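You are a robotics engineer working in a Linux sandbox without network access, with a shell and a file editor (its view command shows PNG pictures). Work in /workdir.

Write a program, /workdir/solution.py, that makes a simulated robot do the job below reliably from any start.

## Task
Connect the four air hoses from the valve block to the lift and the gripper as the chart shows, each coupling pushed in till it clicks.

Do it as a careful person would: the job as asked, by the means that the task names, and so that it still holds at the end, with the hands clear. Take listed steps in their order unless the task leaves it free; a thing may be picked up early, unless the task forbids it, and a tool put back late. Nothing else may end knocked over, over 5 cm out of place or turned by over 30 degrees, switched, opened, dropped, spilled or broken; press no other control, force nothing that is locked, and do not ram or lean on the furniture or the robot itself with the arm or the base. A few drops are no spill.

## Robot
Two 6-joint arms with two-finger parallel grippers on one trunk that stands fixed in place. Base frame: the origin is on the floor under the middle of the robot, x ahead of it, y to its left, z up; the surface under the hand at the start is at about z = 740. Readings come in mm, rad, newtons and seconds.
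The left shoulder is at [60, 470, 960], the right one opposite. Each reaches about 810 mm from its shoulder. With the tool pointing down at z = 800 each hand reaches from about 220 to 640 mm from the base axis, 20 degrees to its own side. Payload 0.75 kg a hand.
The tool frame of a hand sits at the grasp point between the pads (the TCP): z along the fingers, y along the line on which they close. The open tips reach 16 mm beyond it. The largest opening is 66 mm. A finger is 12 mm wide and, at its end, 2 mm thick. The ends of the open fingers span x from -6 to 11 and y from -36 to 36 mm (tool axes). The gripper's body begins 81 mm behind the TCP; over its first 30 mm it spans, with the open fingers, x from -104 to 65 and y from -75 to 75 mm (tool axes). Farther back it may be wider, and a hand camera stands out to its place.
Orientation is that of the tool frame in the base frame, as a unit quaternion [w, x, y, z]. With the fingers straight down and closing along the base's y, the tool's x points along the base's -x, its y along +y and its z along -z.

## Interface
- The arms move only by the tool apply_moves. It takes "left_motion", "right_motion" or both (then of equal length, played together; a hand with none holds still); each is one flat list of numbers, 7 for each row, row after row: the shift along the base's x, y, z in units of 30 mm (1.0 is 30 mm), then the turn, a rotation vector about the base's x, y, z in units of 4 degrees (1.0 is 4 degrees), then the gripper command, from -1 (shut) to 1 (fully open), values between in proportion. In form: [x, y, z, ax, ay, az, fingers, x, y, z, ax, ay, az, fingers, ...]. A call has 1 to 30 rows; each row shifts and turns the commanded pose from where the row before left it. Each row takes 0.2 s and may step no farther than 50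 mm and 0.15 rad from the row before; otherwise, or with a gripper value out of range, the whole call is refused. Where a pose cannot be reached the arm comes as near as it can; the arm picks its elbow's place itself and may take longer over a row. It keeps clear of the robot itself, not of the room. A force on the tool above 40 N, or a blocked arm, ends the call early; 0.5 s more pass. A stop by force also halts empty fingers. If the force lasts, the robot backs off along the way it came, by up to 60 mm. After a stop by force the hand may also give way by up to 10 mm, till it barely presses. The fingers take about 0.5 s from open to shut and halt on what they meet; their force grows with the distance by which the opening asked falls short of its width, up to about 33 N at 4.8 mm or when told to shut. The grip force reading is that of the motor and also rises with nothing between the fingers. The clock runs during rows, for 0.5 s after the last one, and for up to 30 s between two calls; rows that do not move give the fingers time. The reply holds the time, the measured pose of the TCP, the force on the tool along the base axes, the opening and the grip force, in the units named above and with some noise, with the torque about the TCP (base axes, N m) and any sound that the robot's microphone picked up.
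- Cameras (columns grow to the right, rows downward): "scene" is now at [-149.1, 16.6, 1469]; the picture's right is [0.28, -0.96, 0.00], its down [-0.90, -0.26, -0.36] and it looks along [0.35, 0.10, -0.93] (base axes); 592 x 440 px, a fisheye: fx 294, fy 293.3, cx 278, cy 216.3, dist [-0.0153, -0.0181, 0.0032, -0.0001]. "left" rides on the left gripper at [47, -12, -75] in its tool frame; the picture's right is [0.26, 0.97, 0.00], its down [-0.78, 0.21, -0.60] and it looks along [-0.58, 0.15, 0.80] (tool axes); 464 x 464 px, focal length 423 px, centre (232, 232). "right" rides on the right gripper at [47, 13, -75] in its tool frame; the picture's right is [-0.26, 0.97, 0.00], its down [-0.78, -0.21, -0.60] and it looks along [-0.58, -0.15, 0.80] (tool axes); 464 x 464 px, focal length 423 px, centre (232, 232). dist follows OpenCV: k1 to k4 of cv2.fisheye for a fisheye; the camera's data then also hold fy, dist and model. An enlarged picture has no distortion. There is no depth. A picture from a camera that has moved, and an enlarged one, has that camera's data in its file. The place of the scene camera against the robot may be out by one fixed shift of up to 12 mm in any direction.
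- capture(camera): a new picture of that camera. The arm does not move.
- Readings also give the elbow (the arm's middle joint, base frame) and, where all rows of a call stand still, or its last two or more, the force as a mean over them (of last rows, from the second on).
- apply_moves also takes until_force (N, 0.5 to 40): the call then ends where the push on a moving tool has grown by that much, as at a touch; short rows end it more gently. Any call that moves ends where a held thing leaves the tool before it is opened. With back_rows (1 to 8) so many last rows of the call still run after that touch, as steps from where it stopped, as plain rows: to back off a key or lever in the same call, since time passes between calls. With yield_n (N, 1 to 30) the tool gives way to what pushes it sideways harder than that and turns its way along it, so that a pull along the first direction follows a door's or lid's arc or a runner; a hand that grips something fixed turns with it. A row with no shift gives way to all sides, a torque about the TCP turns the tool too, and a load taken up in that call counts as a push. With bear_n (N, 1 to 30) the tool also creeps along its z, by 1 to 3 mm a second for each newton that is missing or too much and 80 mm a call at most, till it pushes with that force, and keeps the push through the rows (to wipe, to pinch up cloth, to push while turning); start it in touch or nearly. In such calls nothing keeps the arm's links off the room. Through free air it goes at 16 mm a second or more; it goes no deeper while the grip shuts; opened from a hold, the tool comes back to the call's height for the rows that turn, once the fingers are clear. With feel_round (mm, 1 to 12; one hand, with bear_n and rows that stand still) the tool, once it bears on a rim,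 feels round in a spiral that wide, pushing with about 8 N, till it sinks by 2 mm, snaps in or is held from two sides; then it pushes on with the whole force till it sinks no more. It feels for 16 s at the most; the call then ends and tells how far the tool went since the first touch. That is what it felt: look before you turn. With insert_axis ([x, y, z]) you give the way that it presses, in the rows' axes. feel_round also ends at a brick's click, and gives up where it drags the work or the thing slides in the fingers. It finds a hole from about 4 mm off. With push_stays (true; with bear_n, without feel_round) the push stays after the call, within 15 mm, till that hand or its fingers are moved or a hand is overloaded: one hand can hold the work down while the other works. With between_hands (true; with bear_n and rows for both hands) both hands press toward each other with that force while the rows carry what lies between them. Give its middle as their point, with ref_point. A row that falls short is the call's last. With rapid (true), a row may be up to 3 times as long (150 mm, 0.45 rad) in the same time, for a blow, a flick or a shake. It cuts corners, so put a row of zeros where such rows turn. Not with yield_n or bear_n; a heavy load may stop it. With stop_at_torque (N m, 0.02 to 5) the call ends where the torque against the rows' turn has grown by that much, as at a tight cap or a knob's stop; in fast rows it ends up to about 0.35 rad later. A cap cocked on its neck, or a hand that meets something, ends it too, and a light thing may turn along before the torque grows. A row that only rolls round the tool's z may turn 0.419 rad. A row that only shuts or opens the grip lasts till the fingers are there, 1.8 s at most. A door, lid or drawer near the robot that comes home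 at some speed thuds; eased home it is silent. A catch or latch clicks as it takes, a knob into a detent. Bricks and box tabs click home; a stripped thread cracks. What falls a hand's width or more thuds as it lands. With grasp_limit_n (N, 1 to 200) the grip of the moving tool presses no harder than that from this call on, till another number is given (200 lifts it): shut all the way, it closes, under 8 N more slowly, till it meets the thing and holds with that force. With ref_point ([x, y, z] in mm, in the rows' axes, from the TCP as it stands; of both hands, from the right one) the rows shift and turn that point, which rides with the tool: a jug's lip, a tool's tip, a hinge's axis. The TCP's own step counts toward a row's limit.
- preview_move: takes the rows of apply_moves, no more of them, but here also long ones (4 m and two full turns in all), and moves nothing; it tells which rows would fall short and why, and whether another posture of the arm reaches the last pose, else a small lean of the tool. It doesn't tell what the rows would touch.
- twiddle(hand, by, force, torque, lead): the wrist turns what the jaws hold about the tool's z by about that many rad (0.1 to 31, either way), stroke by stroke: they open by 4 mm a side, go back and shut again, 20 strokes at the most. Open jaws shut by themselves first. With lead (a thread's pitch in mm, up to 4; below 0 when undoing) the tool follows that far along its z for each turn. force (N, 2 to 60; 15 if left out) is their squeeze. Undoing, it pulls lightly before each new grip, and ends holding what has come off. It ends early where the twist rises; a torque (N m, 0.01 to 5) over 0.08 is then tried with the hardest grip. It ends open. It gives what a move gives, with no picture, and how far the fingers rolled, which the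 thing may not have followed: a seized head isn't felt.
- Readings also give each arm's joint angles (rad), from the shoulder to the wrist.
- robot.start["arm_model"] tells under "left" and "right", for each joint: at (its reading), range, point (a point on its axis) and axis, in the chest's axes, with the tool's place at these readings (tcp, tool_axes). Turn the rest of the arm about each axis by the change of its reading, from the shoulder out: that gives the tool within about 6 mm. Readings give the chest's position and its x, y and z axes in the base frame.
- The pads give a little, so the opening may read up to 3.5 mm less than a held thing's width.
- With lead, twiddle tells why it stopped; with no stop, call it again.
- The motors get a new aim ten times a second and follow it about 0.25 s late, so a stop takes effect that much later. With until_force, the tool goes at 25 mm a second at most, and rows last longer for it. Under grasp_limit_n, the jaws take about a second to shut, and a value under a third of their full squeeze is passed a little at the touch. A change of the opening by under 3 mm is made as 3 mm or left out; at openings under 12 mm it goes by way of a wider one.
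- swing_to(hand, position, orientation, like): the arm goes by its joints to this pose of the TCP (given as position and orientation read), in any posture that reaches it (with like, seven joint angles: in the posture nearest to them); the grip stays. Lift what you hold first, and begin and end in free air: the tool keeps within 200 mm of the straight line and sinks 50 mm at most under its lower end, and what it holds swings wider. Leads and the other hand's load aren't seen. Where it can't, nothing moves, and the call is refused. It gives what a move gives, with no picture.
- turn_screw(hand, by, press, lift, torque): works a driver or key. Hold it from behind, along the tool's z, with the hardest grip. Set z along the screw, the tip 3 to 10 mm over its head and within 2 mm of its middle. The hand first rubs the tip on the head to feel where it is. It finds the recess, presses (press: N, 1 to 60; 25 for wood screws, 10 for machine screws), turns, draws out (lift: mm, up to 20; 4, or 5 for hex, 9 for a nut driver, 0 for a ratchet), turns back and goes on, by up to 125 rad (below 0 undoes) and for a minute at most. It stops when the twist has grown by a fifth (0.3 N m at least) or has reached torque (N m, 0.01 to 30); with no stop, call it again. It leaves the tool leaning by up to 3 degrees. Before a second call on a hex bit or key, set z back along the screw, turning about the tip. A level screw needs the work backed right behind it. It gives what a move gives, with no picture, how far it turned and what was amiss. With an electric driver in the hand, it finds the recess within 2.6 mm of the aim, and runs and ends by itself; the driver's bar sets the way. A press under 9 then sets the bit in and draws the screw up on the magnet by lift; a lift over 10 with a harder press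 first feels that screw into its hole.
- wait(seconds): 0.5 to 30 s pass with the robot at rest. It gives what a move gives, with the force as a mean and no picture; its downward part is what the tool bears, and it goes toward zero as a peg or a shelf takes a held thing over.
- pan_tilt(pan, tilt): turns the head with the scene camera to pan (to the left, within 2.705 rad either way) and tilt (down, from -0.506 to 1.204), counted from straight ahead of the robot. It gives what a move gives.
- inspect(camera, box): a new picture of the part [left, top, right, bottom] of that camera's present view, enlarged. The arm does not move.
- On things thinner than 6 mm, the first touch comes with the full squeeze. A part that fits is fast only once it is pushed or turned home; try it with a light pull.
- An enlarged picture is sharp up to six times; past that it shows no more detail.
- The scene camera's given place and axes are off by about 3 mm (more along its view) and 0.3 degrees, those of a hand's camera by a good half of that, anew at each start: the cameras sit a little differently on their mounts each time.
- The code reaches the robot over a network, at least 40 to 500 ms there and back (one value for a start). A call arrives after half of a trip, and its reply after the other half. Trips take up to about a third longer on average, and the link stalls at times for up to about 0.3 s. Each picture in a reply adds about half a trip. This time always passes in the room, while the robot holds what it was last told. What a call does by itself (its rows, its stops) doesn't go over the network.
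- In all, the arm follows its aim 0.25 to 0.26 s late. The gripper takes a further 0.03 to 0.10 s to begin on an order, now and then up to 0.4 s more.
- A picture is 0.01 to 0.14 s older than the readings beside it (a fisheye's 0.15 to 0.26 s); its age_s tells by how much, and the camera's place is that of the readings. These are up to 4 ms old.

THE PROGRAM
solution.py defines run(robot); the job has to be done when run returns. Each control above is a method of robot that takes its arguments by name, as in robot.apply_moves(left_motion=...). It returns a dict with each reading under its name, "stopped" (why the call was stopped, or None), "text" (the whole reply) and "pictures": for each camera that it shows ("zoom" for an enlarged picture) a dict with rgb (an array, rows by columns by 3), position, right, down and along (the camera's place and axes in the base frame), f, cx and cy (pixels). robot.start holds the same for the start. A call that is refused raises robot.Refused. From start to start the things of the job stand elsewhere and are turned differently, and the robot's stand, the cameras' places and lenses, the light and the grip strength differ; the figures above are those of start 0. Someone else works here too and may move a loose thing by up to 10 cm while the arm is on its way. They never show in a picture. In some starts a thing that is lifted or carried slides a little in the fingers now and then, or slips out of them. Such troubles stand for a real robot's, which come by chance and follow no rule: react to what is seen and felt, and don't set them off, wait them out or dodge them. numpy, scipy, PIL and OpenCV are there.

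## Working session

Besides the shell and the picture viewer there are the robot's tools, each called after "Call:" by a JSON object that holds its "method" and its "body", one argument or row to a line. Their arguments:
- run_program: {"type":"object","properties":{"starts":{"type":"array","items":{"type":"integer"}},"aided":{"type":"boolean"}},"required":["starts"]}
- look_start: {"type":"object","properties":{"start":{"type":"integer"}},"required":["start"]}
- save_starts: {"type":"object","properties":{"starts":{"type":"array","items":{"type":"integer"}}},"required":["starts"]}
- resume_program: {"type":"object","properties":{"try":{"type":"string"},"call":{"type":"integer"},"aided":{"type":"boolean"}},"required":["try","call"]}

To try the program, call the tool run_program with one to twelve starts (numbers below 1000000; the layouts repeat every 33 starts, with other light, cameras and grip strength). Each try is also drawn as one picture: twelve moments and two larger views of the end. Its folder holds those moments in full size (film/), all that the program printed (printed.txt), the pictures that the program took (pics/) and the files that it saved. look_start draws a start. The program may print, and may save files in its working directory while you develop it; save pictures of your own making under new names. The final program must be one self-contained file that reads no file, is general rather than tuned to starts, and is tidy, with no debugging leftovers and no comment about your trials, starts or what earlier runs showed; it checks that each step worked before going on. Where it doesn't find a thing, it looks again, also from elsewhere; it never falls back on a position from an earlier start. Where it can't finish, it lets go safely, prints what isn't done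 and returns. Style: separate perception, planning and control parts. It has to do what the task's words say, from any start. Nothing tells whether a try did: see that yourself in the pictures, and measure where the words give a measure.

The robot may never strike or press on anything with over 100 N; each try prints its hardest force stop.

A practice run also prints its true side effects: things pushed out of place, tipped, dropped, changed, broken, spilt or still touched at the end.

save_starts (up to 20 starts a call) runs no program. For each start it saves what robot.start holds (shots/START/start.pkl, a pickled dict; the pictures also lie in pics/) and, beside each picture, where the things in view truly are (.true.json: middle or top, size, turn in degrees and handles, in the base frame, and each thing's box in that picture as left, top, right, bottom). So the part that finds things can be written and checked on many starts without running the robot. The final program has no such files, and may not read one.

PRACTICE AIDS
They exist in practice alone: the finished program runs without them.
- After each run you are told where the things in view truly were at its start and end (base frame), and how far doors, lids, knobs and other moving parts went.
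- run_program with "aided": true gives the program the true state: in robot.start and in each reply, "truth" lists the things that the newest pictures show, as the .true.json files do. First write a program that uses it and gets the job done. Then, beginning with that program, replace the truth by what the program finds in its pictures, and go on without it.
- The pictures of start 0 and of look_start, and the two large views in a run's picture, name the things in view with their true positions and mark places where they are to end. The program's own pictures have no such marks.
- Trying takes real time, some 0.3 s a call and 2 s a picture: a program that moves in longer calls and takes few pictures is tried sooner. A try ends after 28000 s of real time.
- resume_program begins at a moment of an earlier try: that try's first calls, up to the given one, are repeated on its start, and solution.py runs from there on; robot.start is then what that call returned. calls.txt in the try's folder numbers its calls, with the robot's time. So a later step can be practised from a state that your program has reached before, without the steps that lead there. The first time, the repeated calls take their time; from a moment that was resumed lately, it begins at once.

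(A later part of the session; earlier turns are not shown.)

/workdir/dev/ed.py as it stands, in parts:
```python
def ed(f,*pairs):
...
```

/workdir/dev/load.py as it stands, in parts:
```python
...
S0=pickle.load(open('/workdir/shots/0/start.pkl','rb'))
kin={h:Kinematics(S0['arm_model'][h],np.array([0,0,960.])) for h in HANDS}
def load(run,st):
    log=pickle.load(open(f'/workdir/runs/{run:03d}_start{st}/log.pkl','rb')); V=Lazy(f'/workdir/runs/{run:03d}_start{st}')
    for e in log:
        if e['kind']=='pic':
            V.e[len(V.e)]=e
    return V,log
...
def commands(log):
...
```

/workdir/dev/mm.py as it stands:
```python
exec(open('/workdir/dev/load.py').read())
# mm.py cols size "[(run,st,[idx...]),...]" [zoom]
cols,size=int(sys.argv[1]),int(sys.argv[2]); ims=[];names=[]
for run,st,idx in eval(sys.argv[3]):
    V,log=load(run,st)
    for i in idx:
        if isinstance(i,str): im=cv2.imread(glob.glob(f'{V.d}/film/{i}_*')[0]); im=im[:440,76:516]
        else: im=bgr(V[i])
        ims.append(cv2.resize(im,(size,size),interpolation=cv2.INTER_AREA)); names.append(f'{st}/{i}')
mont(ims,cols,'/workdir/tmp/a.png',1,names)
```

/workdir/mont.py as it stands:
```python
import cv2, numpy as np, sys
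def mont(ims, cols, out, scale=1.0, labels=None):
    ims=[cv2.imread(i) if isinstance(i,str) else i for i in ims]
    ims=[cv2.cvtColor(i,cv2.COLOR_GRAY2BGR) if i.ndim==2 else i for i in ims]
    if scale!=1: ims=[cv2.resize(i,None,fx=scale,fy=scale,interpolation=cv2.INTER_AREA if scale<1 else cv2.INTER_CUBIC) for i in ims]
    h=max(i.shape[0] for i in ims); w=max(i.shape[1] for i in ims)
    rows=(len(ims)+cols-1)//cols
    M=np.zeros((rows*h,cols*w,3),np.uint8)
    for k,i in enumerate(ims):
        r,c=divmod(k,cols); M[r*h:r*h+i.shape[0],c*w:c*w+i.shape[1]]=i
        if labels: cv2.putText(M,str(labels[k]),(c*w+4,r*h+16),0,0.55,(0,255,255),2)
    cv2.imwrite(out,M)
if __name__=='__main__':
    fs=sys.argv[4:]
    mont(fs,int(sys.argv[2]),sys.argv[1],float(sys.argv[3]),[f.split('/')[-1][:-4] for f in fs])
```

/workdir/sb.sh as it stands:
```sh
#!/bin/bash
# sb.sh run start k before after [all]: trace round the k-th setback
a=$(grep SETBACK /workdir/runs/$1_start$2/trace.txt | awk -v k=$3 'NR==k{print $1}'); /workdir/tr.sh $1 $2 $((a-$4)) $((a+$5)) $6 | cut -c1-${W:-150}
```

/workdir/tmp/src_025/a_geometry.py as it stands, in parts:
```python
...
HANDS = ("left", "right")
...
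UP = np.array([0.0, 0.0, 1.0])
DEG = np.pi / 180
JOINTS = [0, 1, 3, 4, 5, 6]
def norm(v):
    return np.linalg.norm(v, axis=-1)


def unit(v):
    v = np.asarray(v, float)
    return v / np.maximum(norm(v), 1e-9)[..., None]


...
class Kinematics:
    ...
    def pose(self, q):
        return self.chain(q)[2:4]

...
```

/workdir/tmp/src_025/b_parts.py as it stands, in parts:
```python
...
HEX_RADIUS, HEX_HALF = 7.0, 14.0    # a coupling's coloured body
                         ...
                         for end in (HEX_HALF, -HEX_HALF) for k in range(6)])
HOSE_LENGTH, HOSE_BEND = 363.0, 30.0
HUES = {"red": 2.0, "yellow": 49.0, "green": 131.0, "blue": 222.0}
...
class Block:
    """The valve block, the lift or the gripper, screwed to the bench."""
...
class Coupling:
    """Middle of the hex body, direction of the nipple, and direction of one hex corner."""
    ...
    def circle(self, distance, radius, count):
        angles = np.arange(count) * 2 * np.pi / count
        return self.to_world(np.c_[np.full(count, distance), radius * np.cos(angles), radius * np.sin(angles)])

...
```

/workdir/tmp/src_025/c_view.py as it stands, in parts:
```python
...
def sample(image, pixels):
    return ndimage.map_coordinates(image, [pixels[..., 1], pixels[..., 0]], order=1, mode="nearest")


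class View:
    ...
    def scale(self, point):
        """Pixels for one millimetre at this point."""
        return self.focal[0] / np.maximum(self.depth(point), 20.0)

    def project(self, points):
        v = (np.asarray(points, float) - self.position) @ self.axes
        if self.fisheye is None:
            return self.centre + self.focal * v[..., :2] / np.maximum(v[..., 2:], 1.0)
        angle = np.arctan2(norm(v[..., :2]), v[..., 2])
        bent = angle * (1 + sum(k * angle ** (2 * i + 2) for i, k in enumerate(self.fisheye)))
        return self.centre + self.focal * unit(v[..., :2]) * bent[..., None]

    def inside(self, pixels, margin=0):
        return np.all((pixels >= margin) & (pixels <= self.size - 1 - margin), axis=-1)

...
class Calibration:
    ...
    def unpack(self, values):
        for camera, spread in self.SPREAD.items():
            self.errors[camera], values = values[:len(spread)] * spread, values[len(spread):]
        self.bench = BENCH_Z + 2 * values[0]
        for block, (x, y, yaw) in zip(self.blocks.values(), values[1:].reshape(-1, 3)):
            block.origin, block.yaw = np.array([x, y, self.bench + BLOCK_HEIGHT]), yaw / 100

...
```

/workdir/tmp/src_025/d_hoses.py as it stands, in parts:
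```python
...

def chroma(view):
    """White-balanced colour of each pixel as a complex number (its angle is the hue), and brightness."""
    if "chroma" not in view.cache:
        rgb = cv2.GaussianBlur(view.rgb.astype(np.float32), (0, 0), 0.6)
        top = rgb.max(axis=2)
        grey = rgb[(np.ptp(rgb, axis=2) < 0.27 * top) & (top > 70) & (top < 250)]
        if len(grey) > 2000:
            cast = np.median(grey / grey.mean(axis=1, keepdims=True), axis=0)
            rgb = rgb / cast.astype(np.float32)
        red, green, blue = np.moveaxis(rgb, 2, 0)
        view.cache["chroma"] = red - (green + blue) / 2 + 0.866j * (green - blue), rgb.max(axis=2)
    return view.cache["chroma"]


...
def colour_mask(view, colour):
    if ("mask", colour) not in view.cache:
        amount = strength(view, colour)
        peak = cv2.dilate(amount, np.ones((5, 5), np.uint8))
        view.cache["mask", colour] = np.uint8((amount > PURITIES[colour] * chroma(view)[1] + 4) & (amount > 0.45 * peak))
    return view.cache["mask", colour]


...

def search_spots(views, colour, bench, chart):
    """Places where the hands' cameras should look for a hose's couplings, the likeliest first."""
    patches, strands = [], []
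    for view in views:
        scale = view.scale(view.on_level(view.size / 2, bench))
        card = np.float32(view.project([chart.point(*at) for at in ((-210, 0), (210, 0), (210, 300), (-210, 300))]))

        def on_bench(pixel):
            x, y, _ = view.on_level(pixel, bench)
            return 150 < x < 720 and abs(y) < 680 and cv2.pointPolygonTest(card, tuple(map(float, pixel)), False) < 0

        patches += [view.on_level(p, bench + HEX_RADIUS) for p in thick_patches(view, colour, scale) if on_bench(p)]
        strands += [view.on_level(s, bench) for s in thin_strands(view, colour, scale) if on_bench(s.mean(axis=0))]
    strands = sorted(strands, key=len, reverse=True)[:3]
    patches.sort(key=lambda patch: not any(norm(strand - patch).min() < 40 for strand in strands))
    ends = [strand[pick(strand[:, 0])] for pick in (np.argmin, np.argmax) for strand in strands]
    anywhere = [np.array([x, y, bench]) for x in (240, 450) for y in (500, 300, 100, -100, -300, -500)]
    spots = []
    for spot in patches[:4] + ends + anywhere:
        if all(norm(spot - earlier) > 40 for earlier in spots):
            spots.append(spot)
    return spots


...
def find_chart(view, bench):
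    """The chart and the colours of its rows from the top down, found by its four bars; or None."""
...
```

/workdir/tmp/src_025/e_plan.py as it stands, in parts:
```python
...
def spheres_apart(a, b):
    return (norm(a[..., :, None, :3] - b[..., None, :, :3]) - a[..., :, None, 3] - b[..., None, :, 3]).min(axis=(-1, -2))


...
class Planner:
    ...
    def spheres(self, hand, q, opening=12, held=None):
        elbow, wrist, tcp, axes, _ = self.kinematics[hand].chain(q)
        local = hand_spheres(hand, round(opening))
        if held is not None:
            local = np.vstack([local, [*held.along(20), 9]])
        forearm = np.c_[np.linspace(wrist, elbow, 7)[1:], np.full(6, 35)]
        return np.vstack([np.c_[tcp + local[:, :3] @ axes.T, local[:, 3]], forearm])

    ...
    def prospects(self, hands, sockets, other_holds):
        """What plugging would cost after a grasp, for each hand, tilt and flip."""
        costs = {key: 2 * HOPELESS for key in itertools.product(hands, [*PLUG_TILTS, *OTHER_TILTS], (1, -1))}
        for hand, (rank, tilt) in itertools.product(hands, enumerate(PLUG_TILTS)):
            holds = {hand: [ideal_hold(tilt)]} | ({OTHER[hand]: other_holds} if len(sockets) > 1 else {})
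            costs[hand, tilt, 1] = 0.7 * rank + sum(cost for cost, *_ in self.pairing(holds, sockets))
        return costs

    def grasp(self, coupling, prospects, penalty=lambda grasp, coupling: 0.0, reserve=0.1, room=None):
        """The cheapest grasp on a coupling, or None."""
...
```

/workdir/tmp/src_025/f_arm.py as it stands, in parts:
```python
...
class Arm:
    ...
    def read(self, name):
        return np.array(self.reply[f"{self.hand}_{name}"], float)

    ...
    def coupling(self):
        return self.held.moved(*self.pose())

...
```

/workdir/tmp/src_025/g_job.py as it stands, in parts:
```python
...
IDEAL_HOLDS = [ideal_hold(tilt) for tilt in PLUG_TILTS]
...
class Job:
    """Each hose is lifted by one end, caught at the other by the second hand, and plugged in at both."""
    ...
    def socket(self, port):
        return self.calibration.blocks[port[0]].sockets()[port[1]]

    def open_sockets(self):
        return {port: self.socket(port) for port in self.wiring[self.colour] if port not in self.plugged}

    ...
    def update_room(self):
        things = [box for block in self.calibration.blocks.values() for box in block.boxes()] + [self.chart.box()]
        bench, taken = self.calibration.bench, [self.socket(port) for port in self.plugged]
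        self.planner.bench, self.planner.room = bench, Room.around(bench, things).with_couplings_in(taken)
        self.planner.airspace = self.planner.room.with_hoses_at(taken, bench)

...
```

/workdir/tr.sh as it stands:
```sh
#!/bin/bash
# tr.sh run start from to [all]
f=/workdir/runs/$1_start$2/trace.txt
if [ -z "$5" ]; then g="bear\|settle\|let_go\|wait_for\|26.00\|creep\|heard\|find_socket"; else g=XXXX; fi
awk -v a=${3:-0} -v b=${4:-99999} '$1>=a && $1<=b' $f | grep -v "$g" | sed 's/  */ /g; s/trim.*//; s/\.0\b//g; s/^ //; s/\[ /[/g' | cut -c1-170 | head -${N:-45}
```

```bash
cd /workdir && cat > dev/jobat.py <<'EOF'
exec(open('/workdir/dev/load.py').read())
WIRING=dict(yellow=[('valve',0),('lift',1)],green=[('valve',1),('lift',0)],blue=[('valve',2),('gripper',1)],red=[('valve',3),('gripper',0)])
class _R: start=S0
def jobat(run,st,colour,plugged,chartpic=None):
    V,log=load(run,st); job=Job(_R)
    kinds,x=pickle.load(open(f'/workdir/runs/{run:03d}_start{st}/cal.pkl','rb'))
    job.calibration.blocks={k:Block(k,[0,0,0],0) for k in kinds}; job.calibration.unpack(x)
    job.wiring=WIRING; job.colour=colour
    job.plugged=set(p for c in plugged for p in (WIRING[c] if isinstance(c,str) else [c]))
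    for i in ([chartpic] if chartpic else range(len(V))):
        if V.e[i]['c']=='scene' and V.e[i]['tag']=='pick_up':
            f=find_chart(V[i],job.calibration.bench)
            if f: job.chart=f[0]; break
    job.update_room()
    return job,V,log
EOF
grep -n "def unpack\|def pack" -A8 src/c_view.py | head -30
cat > tmp/t.py <<'EOF'
exec(open('/workdir/dev/jobat.py').read())
job,V,log=jobat(25,104,'yellow',['red','blue'],101)
print(job.chart.foot, job.calibration.bench)
pl=job.planner
P=pl.prospects(HANDS,job.open_sockets(),IDEAL_HOLDS)
print({(k[0],round(k[1]/DEG),k[2]):round(v,1) for k,v in P.items() if v<200})
for z in (743.5,745,746):
  c=Coupling([357.4,314.1,z],[-0.96,0.28,-0.01]); print(z,pl.grasp(c,P))
print([ (k,b.origin) for k,b in job.calibration.blocks.items()])
EOF
python3 tmp/t.py; grep "look_for" runs/025_start104/trace.txt | head -8 | cut -c1-220
```

```text
206:    def pack(self):
207-        poses = [[*block.origin[:2], block.yaw * 100] for block in self.blocks.values()]
208-        return np.concatenate([self.errors[c] / spread for c, spread in self.SPREAD.items()]
209-                              + [[(self.bench - BENCH_Z) / 2]] + poses)
210-
211:    def unpack(self, values):
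212-        for camera, spread in self.SPREAD.items():
213-            self.errors[camera], values = values[:len(spread)] * spread, values[len(spread):]
214-        self.bench = BENCH_Z + 2 * values[0]
215-        for block, (x, y, yaw) in zip(self.blocks.values(), values[1:].reshape(-1, 3)):
216-            block.origin, block.yaw = np.array([x, y, self.bench + BLOCK_HEIGHT]), yaw / 100
217-
218-    def adjust(self):
219-        start, poses = self.pack(), 3 * len(self.blocks)
[659.91 -70.87 740.68] 740.6802468665536
{('left', 35, 1): np.float64(1.4), ('left', 28, 1): np.float64(2.0), ('left', 21, 1): np.float64(2.8), ('right', 35, 1): np.float64(1.3), ('right', 28, 1): np.float64(3.7), ('right', 21, 1): np.float64(6.1)}
743.5 None
745 Grasp(hand='left', inward=array([ 0.01, -0.  , -1.  ]), tilt=np.float64(0.6108652381980153), flip=1, opening=32, cost=np.float64(6.92040096982074))
746 Grasp(hand='left', inward=array([ 0.01, -0.  , -1.  ]), tilt=np.float64(0.6108652381980153), flip=1, opening=32, cost=np.float64(4.835351302685272))
[('valve', array([461.16, -91.09, 780.98])), ('lift', array([316.35,  33.23, 780.98])), ('gripper', array([ 315.5 , -186.82,  780.98]))]
  41   79.7 p22    look_for  right [ 318.7 -474.6  747.7] 240  -> ((V20 V21) (C[ 318.4 -474.1  745.8][-0.93  0.38  0.01] C[ 298.9 -522.1  745.5][-0.93  0.36 -0.03])) 
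  59  135.9 p28    look_for  left [330.  -70.  955.7] 200  -> ((V26 V27) (C[336.7 -67.5 966.4][-0.01 -0.06 -1.  ])) 
 146  294.9 p49    look_for  right [ 380.8 -175.5  747.7] 240  -> ((V47 V48) (C[ 385.7 -183.8  747.4][-0.68 -0.73 -0.01])) 
 215  417.7 p67    look_for  left [387.2 206.8 747.7] 240  -> ((V65 V66) (C[386.5 206.9 744.8][-1.   -0.01 -0.  ] C[387.3 155.2 745.5][-1.   -0.02  0.02])) 
 232  468.6 p73    look_for  right [330.   70.  955.7] 200  -> ((V71 V72) (C[332.3  66.9 967.3][-0.01  0.04 -1.  ])) 
 299  596.2 p92    look_for  right [ 536.3 -126.6  747.7] 240  -> ((V90 V91) ()) 
 303  605.6 p94    look_for  right [ 341.6 -349.4  747.7] 240  -> ((V92 V93) (C[ 342.3 -350.4  745. ][-0.95 -0.32 -0.  ])) 
 354  704.0 p107    look_for  left [357.2 313.6 747.7] 240  -> ((V105 V106) (C[357.4 314.1 743.5][-0.96  0.28 -0.01] C[371.3 363.9 744.2][-0.96  0.29 -0.03])) 
```

```bash
cd /workdir && W=200 N=12 ./sb.sh 025 12 1 20 10; echo; W=200 N=16 ./sb.sh 025 12 2 80 0
```

```text
217 432.9 p62 look_for right [330. 70. 956.2] 200 -> ((V60 V61) (C[332.9 69.6 964.3][-0.02 0.04 -1. ])) 
217 432.9 p62 take G(r in[-0. 1. 0.04] t35 f1 o32 c4.7) C[332.9 69.6 964.3][-0.02 0.04 -1. ] (V60 V61)
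224 449.3 p63 grip right 0 -> 12.50 miss[0.8 0.4 -0.3]
226 450.9 p64 check_hold left -> C[3.9 -0.2 14.3][0.87 0. 0.49] tilt29.5 along1.3 tip[27.4 -0.2 27.6]
227 450.9 p65 check_hold right -> C[3.8 1.4 11.4][0.83 0.01 0.56] tilt33.8 along3.2 tip[26.2 1.6 26.4]
227 450.9 p65 plug left (valve 2) -1.20
229 461.8 p65 ! stopped in row 14 (left hand): the arm was blocked; the commanded pose is now the measured one
229 461.8 p65 SETBACK stopped in row 14 (left hand): the arm was blocked; the commanded pose is now the measured one
229 461.8 p65 recover 
234 467.1 p66 check_hold left -> C[3.8 0. 15. ][0.92 0.01 0.4 ] tilt23.6 along1 tip[28.6 0.4 25.8]
235 467.1 p67 check_hold right -> C[3.8 1.4 11.5][0.83 0. 0.55] tilt33.6 along3.1 tip[26.3 1.6 26.4]
235 467.1 p67 plug left (valve 2) -1.11

319 608.5 p86 check_hold right -> C[4.3 1.5 11.1][0.86 -0. 0.51] tilt30.4 along2.6 tip[27.6 1.5 24.8]
324 617.8 p87 feel_begin
326 620.7 p87 feel_for_bore True
332 628 p88 protrusion V87 blue [384.4 -159.6 798.1] -> -0.62 
332 628 p88 push_home right [384.4 -159.6 798.1] 1.20 -> True 
335 639.9 p88 connect yellow
335 639.9 p88 pick_up 
343 649.9 p94 look_for left [410.7 327.7 748.2] 240 -> ((V92 V93) (C[410.7 328.2 744.6][-0.99 0.1 -0. ] C[415.7 379.8 745. ][-0.99 0.11 -0.01])) 
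347 657.6 p96 look_for left [415.1 379.5 748.2] 240 -> ((V94 V95) (C[415.9 380.1 744.9][-0.99 0.1 -0.01] C[410.8 328.5 745.1][-0.99 0.12 -0.02])) 
353 670 p99 look_for left [598.2 333.4 741.2] 240 -> ((V96 V97 V98) ()) 
355 674 p100 look_for left [240. 500. 741.2] 240 -> ((V99) ()) 
361 687.9 p103 look_for left [240. 300. 741.2] 240 -> ((V100 V101 V102) ()) 
363 690.8 p104 look_for left [240. 100. 741.2] 240 -> ((V103) ()) 
366 701.9 p105 look_for right [240. -100. 741.2] 240 -> ((V104) ()) 
368 705.5 p106 look_for right [240. -300. 741.2] 240 -> ((V105) ()) 
370 709.3 p107 look_for right [240. -500. 741.2] 240 -> ((V106) ()) 
```

```bash
cd /workdir && cat dev/rd.py; python3 dev/rd.py 25 12 228 230 blue | cut -c1-420; cat > tmp/t.py <<'EOF'
exec(open('/workdir/dev/load.py').read())
V,log=load(25,12)
for e,h,Q in commands(log):
    if e['n']==229:
        for q in Q: print(h,q,kin[h].pose(q)[0])
        print(e['r']['left_joint angles'],e['r']['left_position'])
print(kin['left'].low,kin['left'].high,kin['left'].crank)
EOF
python3 tmp/t.py
```

```text
exec(open('/workdir/dev/load.py').read())
V,log=load(int(sys.argv[1]),int(sys.argv[2]))
for e in log:
    if int(sys.argv[3])<=e['n']<=int(sys.argv[4]) and e['kind']!='pic':
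        r=e["r"]; print(re.sub(r" +|\.0\b",lambda m:" "*(m[0][0]==" ")," ".join(map(str,[e['n'],r['time_s'],*[f"{h[0]}{np.round(r[h+'_position']).astype(int)} F{np.round(r[h+'_contact_force']).astype(int)} g{r[h+'_finger_gap']}" for h in HANDS],[(k[0],len(v)//7) for k,v in e['kw'].items() if 'motion' in k],[(t['centre'],t['tilt']) for t in (r.get('truth') or []) if t['name']==sys.argv[5]+' coupling']]))).replace(", ",",").replace("[ ","["))
228 458.5 l[503 -75 989] F[-7 -4 10] g11 r[383 -196 959] F[2 0 -11] g12.5 [('l',28),('r',28)] [([384,-196,945],28),([496,-96,966],3)]
229 461.8 l[471 -114 940] F[-2 1 2] g11 r[380 -202 941] F[0 2 -3] g12.5 [('l',14)] [([379,-203,927],31),([460,-136,918],4)]
230 462.6 l[469 -115 940] F[1 0 1] g11 r[380 -202 941] F[1 1 -2] g12.5 [] [([379,-203,927],31),([458,-138,919],4)]
left [ 0.7   0.75  1.07  1.05  0.48 -1.17] [543.17 -41.36 975.44]
left [ 0.7   0.76  1.08  1.08  0.47 -1.2 ] [543.41 -41.38 969.36]
left [ 0.7   0.77  1.09  1.11  0.46 -1.23] [543.78 -41.23 960.09]
left [ 0.7   0.78  1.1   1.16  0.45 -1.29] [544.22 -40.99 948.45]
left [ 0.7   0.8   1.11  1.21  0.43 -1.34] [544.67 -40.97 935.33]
left [ 0.7   0.82  1.13  1.27  0.42 -1.41] [545.14 -40.48 921.25]
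left [ 0.7   0.84  1.13  1.32  0.41 -1.47] [545.56 -40.56 907.39]
left [ 0.7   0.86  1.14  1.38  0.4  -1.53] [545.92 -40.25 894.16]
left [ 0.7   0.89  1.14  1.43  0.4  -1.58] [546.23 -40.16 882.57]
left [ 0.7   0.9   1.14  1.46  0.4  -1.62] [546.46 -40.07 873.33]
left [ 0.7   0.91  1.14  1.49  0.39 -1.65] [546.6  -39.92 867.18]
left [ 0.7   0.92  1.14  1.5   0.39 -1.66] [546.64 -39.84 864.95]
left [ 0.7   0.92  1.14  1.5   0.39 -1.66] [546.64 -39.84 864.95]
left [ 0.7   0.92  1.14  1.5   0.39 -1.66] [546.64 -39.84 864.95]
[0.84, 0.833, 0.0, 1.114, 1.541, 0.436, -1.679] [471.1, -113.5, 939.8]
[-3.05 -1.82  0.03 -3.05 -1.83 -3.05] [3.05 1.22 3.11 3.05 2.2  3.05] 0.19598587869809334
```

```bash
cd /workdir && ls runs/025_start12/film; python3 dev/rd.py 25 12 224 238 blue | cut -c1-200; python3 dev/mm.py 4 400 "[(25,12,[64,65,66,67])]"
```

```text
00_0s.png
01_54s.png
02_97s.png
03_164s.png
04_256s.png
05_354s.png
06_556s.png
07_727s.png
08_898s.png
09_1108s.png
10_1298s.png
11_1542s.png
224 449.3 l[299 105 1285] F[0 1 -1] g12.5 r[340 60 973] F[-1 -2 1] g12.5 [('r',3)] [([339,68,961],3),([308,99,1265],20)]
225 450.9 l[299 105 1285] F[-1 2 -1] g12.5 r[340 60 973] F[-1 -2 0] g12.5 [('r',5)] [([339,68,961],3),([308,99,1265],20)]
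228 458.5 l[503 -75 989] F[-7 -4 10] g11 r[383 -196 959] F[2 0 -11] g12.5 [('l',28),('r',28)] [([384,-196,945],28),([496,-96,966],3)]
229 461.8 l[471 -114 940] F[-2 1 2] g11 r[380 -202 941] F[0 2 -3] g12.5 [('l',14)] [([379,-203,927],31),([460,-136,918],4)]
230 462.6 l[469 -115 940] F[1 0 1] g11 r[380 -202 941] F[1 1 -2] g12.5 [] [([379,-203,927],31),([458,-138,919],4)]
231 464.5 l[468 -114 959] F[0 0 -4] g11 r[380 -202 941] F[0 1 0] g12.5 [('l',6)] [([380,-202,927],31),([458,-137,937],4)]
232 465.4 l[468 -114 960] F[0 0 -4] g11 r[381 -201 942] F[2 1 -1] g12.5 [] [([381,-201,928],31),([458,-138,938],4)]
233 467.1 l[468 -114 961] F[-1 0 -3] g10.9 r[380 -202 950] F[0 -1 -3] g12.5 [('r',5)] [([379,-202,936],31),([458,-138,939],4)]
236 471 l[541 -38 968] F[4 -4 -3] g10.9 r[388 -191 975] F[1 0 -3] g12.5 [('l',10),('r',10)] [([389,-190,961],25),([534,-63,947],2)]
237 474.6 l[542 -36 852] F[-4 3 3] g10.9 r[389 -190 976] F[2 1 -3] g12.5 [('l',15)] [([390,-189,962],25),([533,-61,834],1)]
238 476.9 l[526 -30 845] F[-2 2 2] g10.9 r[389 -190 977] F[0 1 -3] g12.5 [('l',8)] [([390,-189,963],25),([517,-56,829],2)]
```

View /workdir/tmp/a.png

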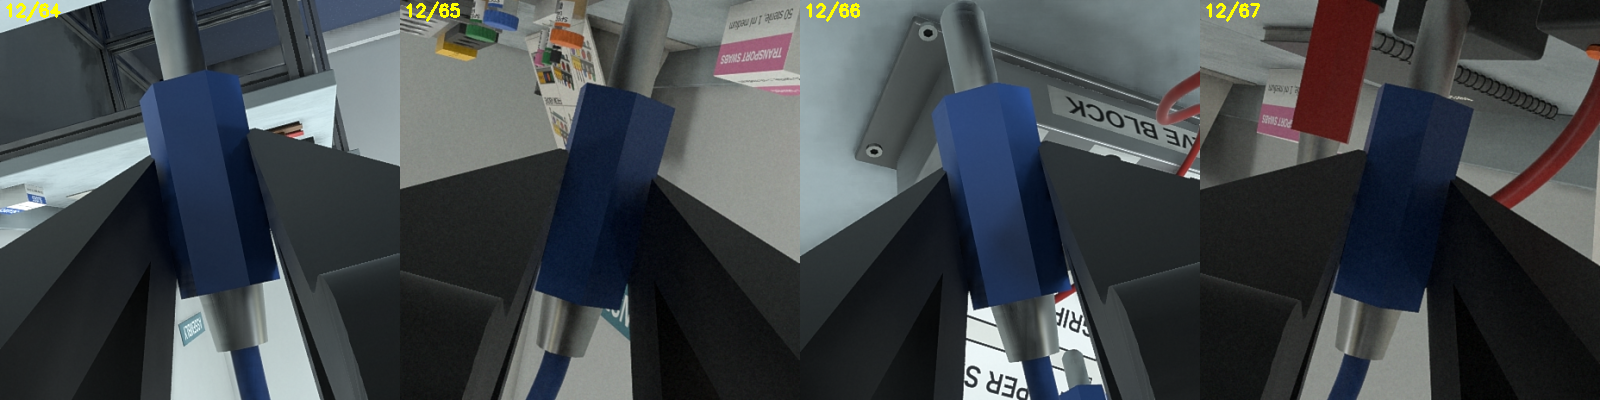

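```bash
cd /workdir && cat > tmp/t.py <<'EOF'
exec(open('/workdir/dev/jobat.py').read())
job,V,log=jobat(25,12,'blue',['red'])
pl=job.planner
for e in log:
    if e['n'] in (228,229,231,233,236):
        q={h:np.array(e['r'][h+'_joint angles'])[JOINTS] for h in HANDS}
        a,b=[pl.spheres(h,q[h]) for h in HANDS]
        D=norm(a[:,None,:3]-b[None,:,:3])-a[:,None,3]-b[None,:,3]; i,j=np.unravel_index(D.argmin(),D.shape)
        print(e['n'],D.min().round(),i,j,len(a),a[i],b[j],q['right'])
P={}
for e,h,Q in commands(log):
    if e['n']==228: P[h]=Q
for l,r in list(zip(P['left'],P['right']))[::2]:
    a,b=pl.spheres('left',l),pl.spheres('right',r)
    print(spheres_apart(a,b).round(),kin['left'].pose(l)[0].round(),kin['left'].pose(l)[1][:,2],kin['right'].pose(r)[0].round(),kin['right'].pose(r)[1][:,2],kin['right'].pose(r)[1][:,0])
EOF
python3 tmp/t.py
```

```text
228 130.0 26 37 48 [ 424.48  -27.8  1038.74   19.  ] [ 413.9  -186.38 1101.26   22.  ] [ 0.7  -0.    2.    0.02  0.67 -0.01]
229 99.0 13 12 48 [ 450.35 -104.82  952.84    9.  ] [ 369.19 -189.16  961.26    9.  ] [ 0.69  0.03  2.01  0.02  0.69 -0.01]
231 96.0 26 30 48 [ 391.92  -57.45 1002.23   19.  ] [ 324.98 -171.14 1024.79   19.  ] [ 0.69  0.03  2.01  0.02  0.68 -0.01]
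233 98.0 26 30 48 [ 391.92  -57.45 1003.67   19.  ] [ 324.18 -171.56 1033.64   19.  ] [ 0.69  0.01  2.    0.02  0.71 -0.01]
236 165.0 26 16 48 [ 454.37   -2.48 1014.38   19.  ] [ 370.44 -178.46 1009.67   11.  ] [ 0.7  -0.02  1.98  0.01  0.66 -0.  ]
152.0 [ 301.  106. 1288.] [ 0.32 -0.59 -0.74] [342.  56. 997.] [ 0.02  0.86 -0.51] [-0.03 -0.51 -0.86]
143.0 [ 304.   99. 1283.] [ 0.31 -0.6  -0.74] [ 336.   44. 1003.] [ 0.02  0.85 -0.52] [-0.04 -0.52 -0.85]
128.0 [ 312.   83. 1273.] [ 0.28 -0.62 -0.73] [ 326.   20. 1011.] [ 0.03  0.84 -0.55] [-0.07 -0.54 -0.84]
107.0 [ 326.   56. 1253.] [ 0.24 -0.66 -0.71] [ 316.  -14. 1015.] [ 0.04  0.8  -0.59] [-0.12 -0.58 -0.8 ]
91.0 [ 345.   26. 1227.] [ 0.19 -0.71 -0.68] [ 308.  -51. 1015.] [ 0.07  0.76 -0.64] [-0.19 -0.62 -0.76]
84.0 [ 370.   -3. 1196.] [ 0.15 -0.76 -0.64] [ 304.  -88. 1010.] [ 0.11  0.71 -0.7 ] [-0.27 -0.66 -0.71]
92.0 [ 399.  -27. 1160.] [ 0.14 -0.8  -0.58] [ 305. -122. 1003.] [ 0.16  0.64 -0.75] [-0.35 -0.67 -0.65]
112.0 [ 432.  -44. 1122.] [ 0.15 -0.84 -0.53] [ 312. -151.  997.] [ 0.21  0.57 -0.79] [-0.44 -0.67 -0.6 ]
136.0 [ 465.  -52. 1083.] [ 0.19 -0.85 -0.49] [ 324. -173.  992.] [ 0.27  0.5  -0.82] [-0.52 -0.65 -0.56]
149.0 [ 494.  -53. 1046.] [ 0.24 -0.85 -0.46] [ 342. -185.  988.] [ 0.31  0.44 -0.84] [-0.58 -0.62 -0.54]
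163.0 [ 517.  -50. 1015.] [ 0.29 -0.85 -0.45] [ 360. -192.  986.] [ 0.35  0.39 -0.85] [-0.62 -0.58 -0.53]
171.0 [534. -45. 992.] [ 0.33 -0.83 -0.44] [ 378. -193.  985.] [ 0.38  0.36 -0.85] [-0.65 -0.56 -0.52]
167.0 [542. -42. 979.] [ 0.35 -0.82 -0.44] [ 392. -190.  983.] [ 0.39  0.34 -0.85] [-0.66 -0.54 -0.52]
166.0 [543. -41. 978.] [ 0.36 -0.82 -0.44] [ 394. -189.  983.] [ 0.4   0.34 -0.85] [-0.66 -0.54 -0.52]
```

```bash
cd /workdir && for s in 102 105 106 109; do echo == $s; awk '/INJECT/{n=0;print} /look_for/{n++; if(n<=2&&inj)print} /INJECT/{inj=1} /connect/{inj=0}' runs/025_start$s/trace.txt | sed 's/  */ /g' | cut -c1-170; done
```

```text
== 102
 109 269.2 p37 INJECT second left
 134 320.9 p47 look_for left [377.4 114.7 746. ] 240 -> ( ()) 
 136 325.0 p48 look_for left [580.7 5.7 739. ] 240 -> ((V47) ()) 
 517 1280.6 p210 INJECT second left
 534 1312.7 p216 look_for left [369.1 208. 746. ] 240 -> ((V214 V215) (C[367.5 206.4 749.1][-0.62 0.7 -0.36])) 
 708 1739.8 p267 INJECT second right
 727 1778.8 p274 look_for right [488.5 -67.7 746. ] 240 -> ((V271 V272 V273) (C[456.7 -63.1 784.7][ 0.24 -0.97 0.04])) 
 731 1787.9 p276 look_for right [377.6 -63.1 746. ] 240 -> ((V274 V275) (C[456. -62.5 785.2][ 0.22 -0.98 0.05])) 
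== 105
 103 200.9 p44 INJECT second left
 122 230.0 p51 look_for left [374.7 112.8 746.4] 240 -> ((V48 V49 V50) ()) 
 122 230.0 p51 look_for left [611.1 210. 739.4] 240 -> (() ()) 
 414 822.9 p178 INJECT second right
 434 855.7 p185 look_for left [374.3 173.9 746.4] 240 -> ((V182 V183 V184) ()) 
 436 859.2 p186 look_for left [532. 22.3 746.4] 240 -> ((V185) ()) 
== 106
 96 210.7 p35 INJECT second right
 115 240.2 p42 look_for right [ 319.4 -166. 746.2] 240 -> ((V39 V40 V41) ()) 
 119 249.5 p44 look_for right [ 518.8 -170.3 746.2] 240 -> ((V42 V43) (C[ 509.5 -174.7 747.9][-0.54 -0.84 -0.08])) 
 276 565.2 p85 INJECT second left
 296 598.4 p92 look_for right [ 319.7 -227.1 746.2] 240 -> ((V89 V90 V91) ()) 
 302 608.2 p95 look_for right [ 392.8 -223.5 746.2] 240 -> ((V92 V93 V94) (C[440.6 -95.6 794.2][-0.75 0.33 -0.57])) 
 631 1297.3 p238 INJECT second left
 646 1321.0 p243 look_for right [476.2 -10.8 746.2] 240 -> ((V242) ()) 
 653 1340.0 p246 look_for left [377.7 18.4 746.2] 240 -> ((V243 V244 V245) (C[377.8 18.6 746.5][0.04 1. 0. ])) 
== 109
 107 239.8 p37 INJECT second left
 126 271.5 p44 look_for left [429. 114.8 747.4] 240 -> ((V41 V42 V43) ()) 
 128 276.3 p45 look_for left [623.9 66.2 747.4] 240 -> ((V44) ()) 
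 375 812.7 p152 INJECT second right
 395 848.0 p159 look_for left [428.3 175. 747.4] 240 -> ((V156 V157 V158) ()) 
 395 848.0 p159 look_for left [575.6 11.2 747.4] 240 -> (() ()) 
```

```bash
cd /workdir && python3 dev/mm.py 4 450 "[(25,102,[39,269]),(25,105,[45,179]),(25,106,[86,239]),(25,109,[38,153])]"
```

```text
(no output)
```

View /workdir/tmp/a.png

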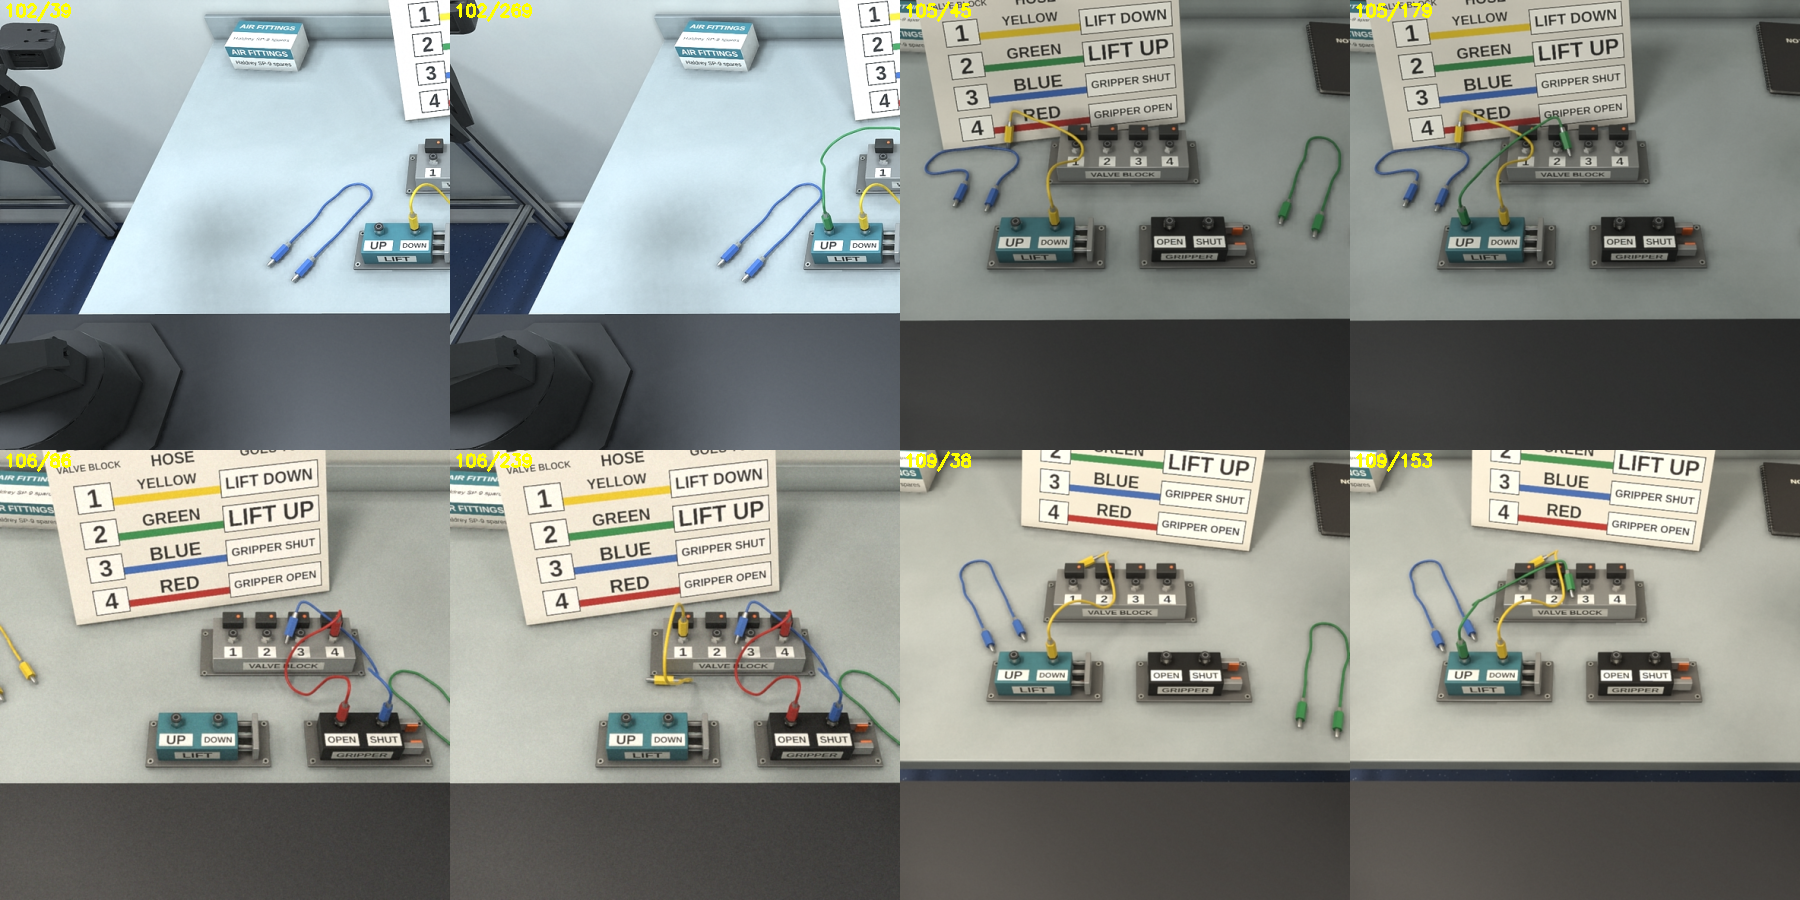

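```bash
cd /workdir && sed -n 1,75p src/c_view.py; cat dev/ed.py dev/depths.py
```

```text
# ======================================================================================
# Perception: pictures, labels, blocks and calibration
# ======================================================================================

def sample(image, pixels):
    return ndimage.map_coordinates(image, [pixels[..., 1], pixels[..., 0]], order=1, mode="nearest")


class View:
    """A picture with its camera. `position` and `axes` get corrected by the calibration."""

    def __init__(self, camera, picture):
        self.camera, self.joints, self.rgb = camera, None, picture["rgb"]
        self.read_position = np.array(picture["position"], float)
        self.read_axes = orthonormal(np.array([picture["right"], picture["down"], picture["along"]], float).T)
        self.position, self.axes = self.read_position, self.read_axes
        self.focal = np.array([picture["f"], picture.get("fy", picture["f"])], float)
        self.centre = np.array([picture["cx"], picture["cy"]], float) - 0.5
        self.fisheye = picture["dist"] if picture.get("model") == "fisheye" else None
        self.size = np.array(self.rgb.shape[1::-1])
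        self.cache = {}

    def depth(self, points):
        return (np.asarray(points, float) - self.position) @ self.axes[:, 2]

    def scale(self, point):
        """Pixels for one millimetre at this point."""
        return self.focal[0] / np.maximum(self.depth(point), 20.0)

    def project(self, points):
        v = (np.asarray(points, float) - self.position) @ self.axes
        if self.fisheye is None:
            return self.centre + self.focal * v[..., :2] / np.maximum(v[..., 2:], 1.0)
        angle = np.arctan2(norm(v[..., :2]), v[..., 2])
        bent = angle * (1 + sum(k * angle ** (2 * i + 2) for i, k in enumerate(self.fisheye)))
        return self.centre + self.focal * unit(v[..., :2]) * bent[..., None]

    def inside(self, pixels, margin=0):
        return np.all((pixels >= margin) & (pixels <= self.size - 1 - margin), axis=-1)

    def rays(self, pixels):
        flat = (np.asarray(pixels, float) - self.centre) / self.focal
        return unit(flat @ self.axes[:, :2].T + self.axes[:, 2])

    def on_level(self, pixels, z):
        rays = self.rays(pixels)
        return self.position + rays * ((z - self.position[2]) / np.minimum(rays[..., 2], -0.02))[..., None]

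    def whiteness(self):
        if "white" not in self.cache:
            self.cache["white"] = cv2.GaussianBlur(self.rgb.astype(np.float32), (0, 0), 0.7).min(axis=2)
        return self.cache["white"]

    def flattened(self, quad, width, height):
        """The part of the picture in a quadrilateral, as an upright rectangle."""
        target = np.float32([[0, 0], [width, 0], [width, height], [0, height]]) - 0.5
        warp = cv2.getPerspectiveTransform(np.float32(quad), target)
        return cv2.warpPerspective(self.rgb, warp, (width, height), borderMode=cv2.BORDER_REPLICATE)


def sharpen_quad(image, quad):
    """Moves the sides of a bright quadrilateral onto its edges; None if they aren't straight."""
    steps = np.arange(-2.5, 2.6, 0.25)
    for _ in range(2):
        lines = []
        for a, b in zip(quad, np.roll(quad, -1, axis=0)):
            normal = unit([b[1] - a[1], a[0] - b[0]])
            normal *= np.sign(normal @ (a - quad.mean(axis=0)))
            points = a + np.linspace(0.15, 0.85, 15)[:, None] * (b - a)
            drop = -np.gradient(sample(image, points[:, None] + steps[:, None] * normal), axis=1)
            weight = np.maximum(drop - 0.5 * drop.max(axis=1, keepdims=True), 0) + 1e-9
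            points = points + ((weight @ steps) / weight.sum(axis=1))[:, None] * normal
            dx, dy, x, y = cv2.fitLine(np.float32(points), cv2.DIST_HUBER, 0.3, 0.01, 0.01).ravel()
def ed(f,*pairs):
    f='/workdir/src/'+f; s=open(f).read()
    for a,b in zip(pairs[::2],pairs[1::2]):
        if isinstance(a,tuple):
            i=s.index(a[0]); j=s.index(a[1],i); s=s[:i]+b+s[j:]
        else:
            assert s.count(a)==1,(s.count(a),a); s=s.replace(a,b)
    open(f,'w').write(s)
import re,sys,glob,numpy as np
arr=lambda s:np.array(s.split(),float)
for f in sorted(sum((glob.glob(f'/workdir/runs/{a}*/trace.txt') for a in sys.argv[1:]),[])):
    out=f.split('/')[-2][9:]+':'; n=0
    for l in open(f):
        l=re.sub(" +"," ",l)
        if m:=re.search(r' plug (\w+) \((\w+) (\d)\)',l): out+=' |'
        if m:=re.search(r'find_socket.*\[(.*?)\]',l): out+=f" s{np.linalg.norm(arr(m[1])):.0f}"
        if 'feel_begin' in l: n=0
        if m:=re.search(r'bear (\S+) d\[(.*?)\]',l): n+=1
        if 'feel_for_bore' in l: out+=f" {n}{l.split()[-1][0]}"; n=0
        if 'push_home' in l: out+=f"{n}{l.split()[-1][0]}"
    print(out)
```

```bash
cd /workdir && grep -c trace_hose src/d_hoses.py; cat > tmp/e1.py <<'EOF'
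exec(open('/workdir/dev/ed.py').read())
ed('b_parts.py','HOSE_LENGTH, HOSE_BEND = 363.0, 30.0','HOSE_LENGTH, HOSE_RADIUS, HOSE_BEND = 363.0, 3.0, 30.0')
ed('d_hoses.py','def search_spots(','''def off_hose(view, colour, points):
    """How many millimetres points seem to lie off the middle of a hose, 5 at the most; 3 if out of view."""
    if ("gap", colour) not in view.cache:
        mask = colour_mask(view, colour)
        view.cache["gap", colour] = cv2.distanceTransform(1 - mask, cv2.DIST_L2, 5) - cv2.distanceTransform(mask, cv2.DIST_L2, 5)
    pixels = view.project(points)
    off = HOSE_RADIUS + sample(view.cache["gap", colour], pixels) / view.scale(points)
    # Deep inside a patch of the colour is no proof of a hose.
    return np.where(view.inside(pixels), np.abs(np.clip(off, -2.5, 5)), 3)


def trace_hose(views, colour, coupling, length):
    """Follows the hose from a coupling for this length: its points, TRACE_STEP apart, and which of them are certain."""
    cube = np.array(list(itertools.product((-1, 0, 1), repeat=3)))
    bends = np.vstack([0.2 * cube, 0.55 * cube])
    offsets = (6 * cube[:, None] + 2 * cube).reshape(-1, 3)
    paths, headings = (coupling.tail + offsets)[:, None], np.tile(-coupling.axis, (len(offsets), 1))
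    costs = norm(offsets) ** 2 / 4 + (offsets @ coupling.axis) ** 2
    for _ in range(int(length / TRACE_STEP)):
        turned = unit(headings[:, None] + bends)
        points = paths[:, -1:] + TRACE_STEP * turned
        costs = (costs[:, None] + 60 * norm(turned - headings[:, None]) ** 2
                 + sum(off_hose(view, colour, points) ** 2 for view in views)).ravel()
        order = np.argsort(costs)
        firsts = np.unique(np.int64(points.reshape(-1, 3)[order] // 2) @ [1, 10 ** 3, 10 ** 6], return_index=True)[1]
        kept = order[np.sort(firsts)[:400]]
        parents, choices = np.divmod(kept, len(bends))
        paths = np.concatenate([paths[parents], points[parents, choices, None]], axis=1)
        headings, costs = turned[parents, choices], costs[kept]
    path = ndimage.gaussian_filter1d(paths[0], 0.8, axis=0, mode="nearest")
    # A point is pinned down by two views that see it on the hose from different sides.
    sides = [unit(np.cross(np.gradient(path, axis=0), path - view.position)) * (off_hose(view, colour, path) < 2.4)[:, None]
             for view in views]
    return path, np.max([norm(np.cross(a, b)) for a in sides for b in sides], axis=0) > 0.25


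def search_spots(''',
'def chroma(view):','TRACE_STEP = 5.0\n\n\ndef chroma(view):')
EOF
python3 tmp/e1.py
cat > dev/tracetest.py <<'EOF'
exec(open('/workdir/dev/jobat.py').read())
import time
cases=[(105,'yellow',('lift',1),[45,48,49,50],[533,205,762]),(105,'green',('lift',0),[179,182,183,184,185],[489,21,794]),
(106,'red',('gripper',0),[36,39,40,41],None),(106,'blue',('gripper',1),[86,89,90,91,92,93,94],[442,-101,796]),(106,'yellow',('valve',0),[239,243,244,245],[383,16,747]),
(109,'yellow',('lift',1),[38,41,42,43,44],None),(109,'green',('lift',0),[153,156,157,158],[534,11,790]),(102,'red',('gripper',0),[268,271,272,273],[456,-65,786])]
rows=[]
for st,col,port,ids,T in cases:
    job,V,log=jobat(25,st,col,[port]); vs=[V[i] for i in ids]
    c=Coupling(job.socket(port)+HEX_HALF*UP,-UP); t=time.time()
    path,sure=trace_hose(vs,col,c,HOSE_LENGTH)
    print(st,col,path[-1],T,''.join('.x'[int(s)] for s in sure),round(time.time()-t,1))
    row=[]
    for v in vs[:3]:
        im=bgr(v).copy(); P=v.project(path)
        for p,s in zip(P,sure): cv2.circle(im,tuple(np.int32(np.clip(p,-999,9999))),1,(255,0,255) if s else (0,0,0),-1)
        if v.camera=='scene':
            m=np.int32(P.mean(0)); im=im[max(m[1]-130,0):m[1]+130,max(m[0]-130,0):m[0]+130]
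        row.append(cv2.resize(im,(300,300),interpolation=cv2.INTER_AREA))
    rows.append(np.hstack(row))
cv2.imwrite('/workdir/tmp/a.png',np.vstack([np.hstack(rows[i:i+2]) for i in range(0,8,2)]))
EOF
python3 dev/tracetest.py
```

```text
0
105 yellow [572.61 184.42 766.03] [533, 205, 762] xxxxxxxxxxxxxxxxxxxxxxxxxxxxxxxxxxxxxxxxxxxxxxxxxxxxxxxxxxxxx.......xxxxx 0.9
105 green [503.96  32.13 812.62] [489, 21, 794] xxxxxxxxxxxxxxxxxxxxxxxxxxxxxxxxxxxxxxxxxxxxxxxxxxxxxx.xxxxxxxxxxxxxxxxxx 1.1
106 red [ 538.59 -153.29  735.26] None xxxxxxxxxxxxxxxxxxxxxxxxxxxxxxxxxxxxxxxxxxxxxxxxxxxxxxxxxxxxxxxxx........ 1.1
106 blue [ 481.25 -109.01  792.8 ] [442, -101, 796] xxxxxxxxxxxxxxxxxxxxxxxxxxxxxxxxxxxxxxxxxxxxxxxxxxxxxxxxxxxxxxxxxxxxxxxxx 1.5
106 yellow [388.11 -21.34 728.99] [383, 16, 747] xxxxxxxxxxxxxxxxxxxxxxxxxxxxxxxxxxxxxxxxxxxxxxxxxxxxxxxxxxxxxxxxxxxxxxxxx 1.0
109 yellow [641.5   33.88 745.82] None xxxxxxxxxxxxxxxxxxxxxxxxxxxxxxxxxxxxxxxxxxxxxxxxxxxxxxxxxxxxxxxxxxxxxxxxx 1.2
109 green [535.36  50.29 823.41] [534, 11, 790] xxxxxxxxxxxxxxxxxxxxxxxxxxxxxxxxxxxxxxxxxxxxxxxxxxxxxxxxxxxxxxxx.xxxxxxxx 0.9
102 red [458.45 -40.67 773.31] [456, -65, 786] xxxxxx.......xxxxxxxxxxxxxxxxxxxxxxxxxxxxxxxxxxxxxxxxxxxxxxxxxxxxxxxxxxxx 0.9
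```

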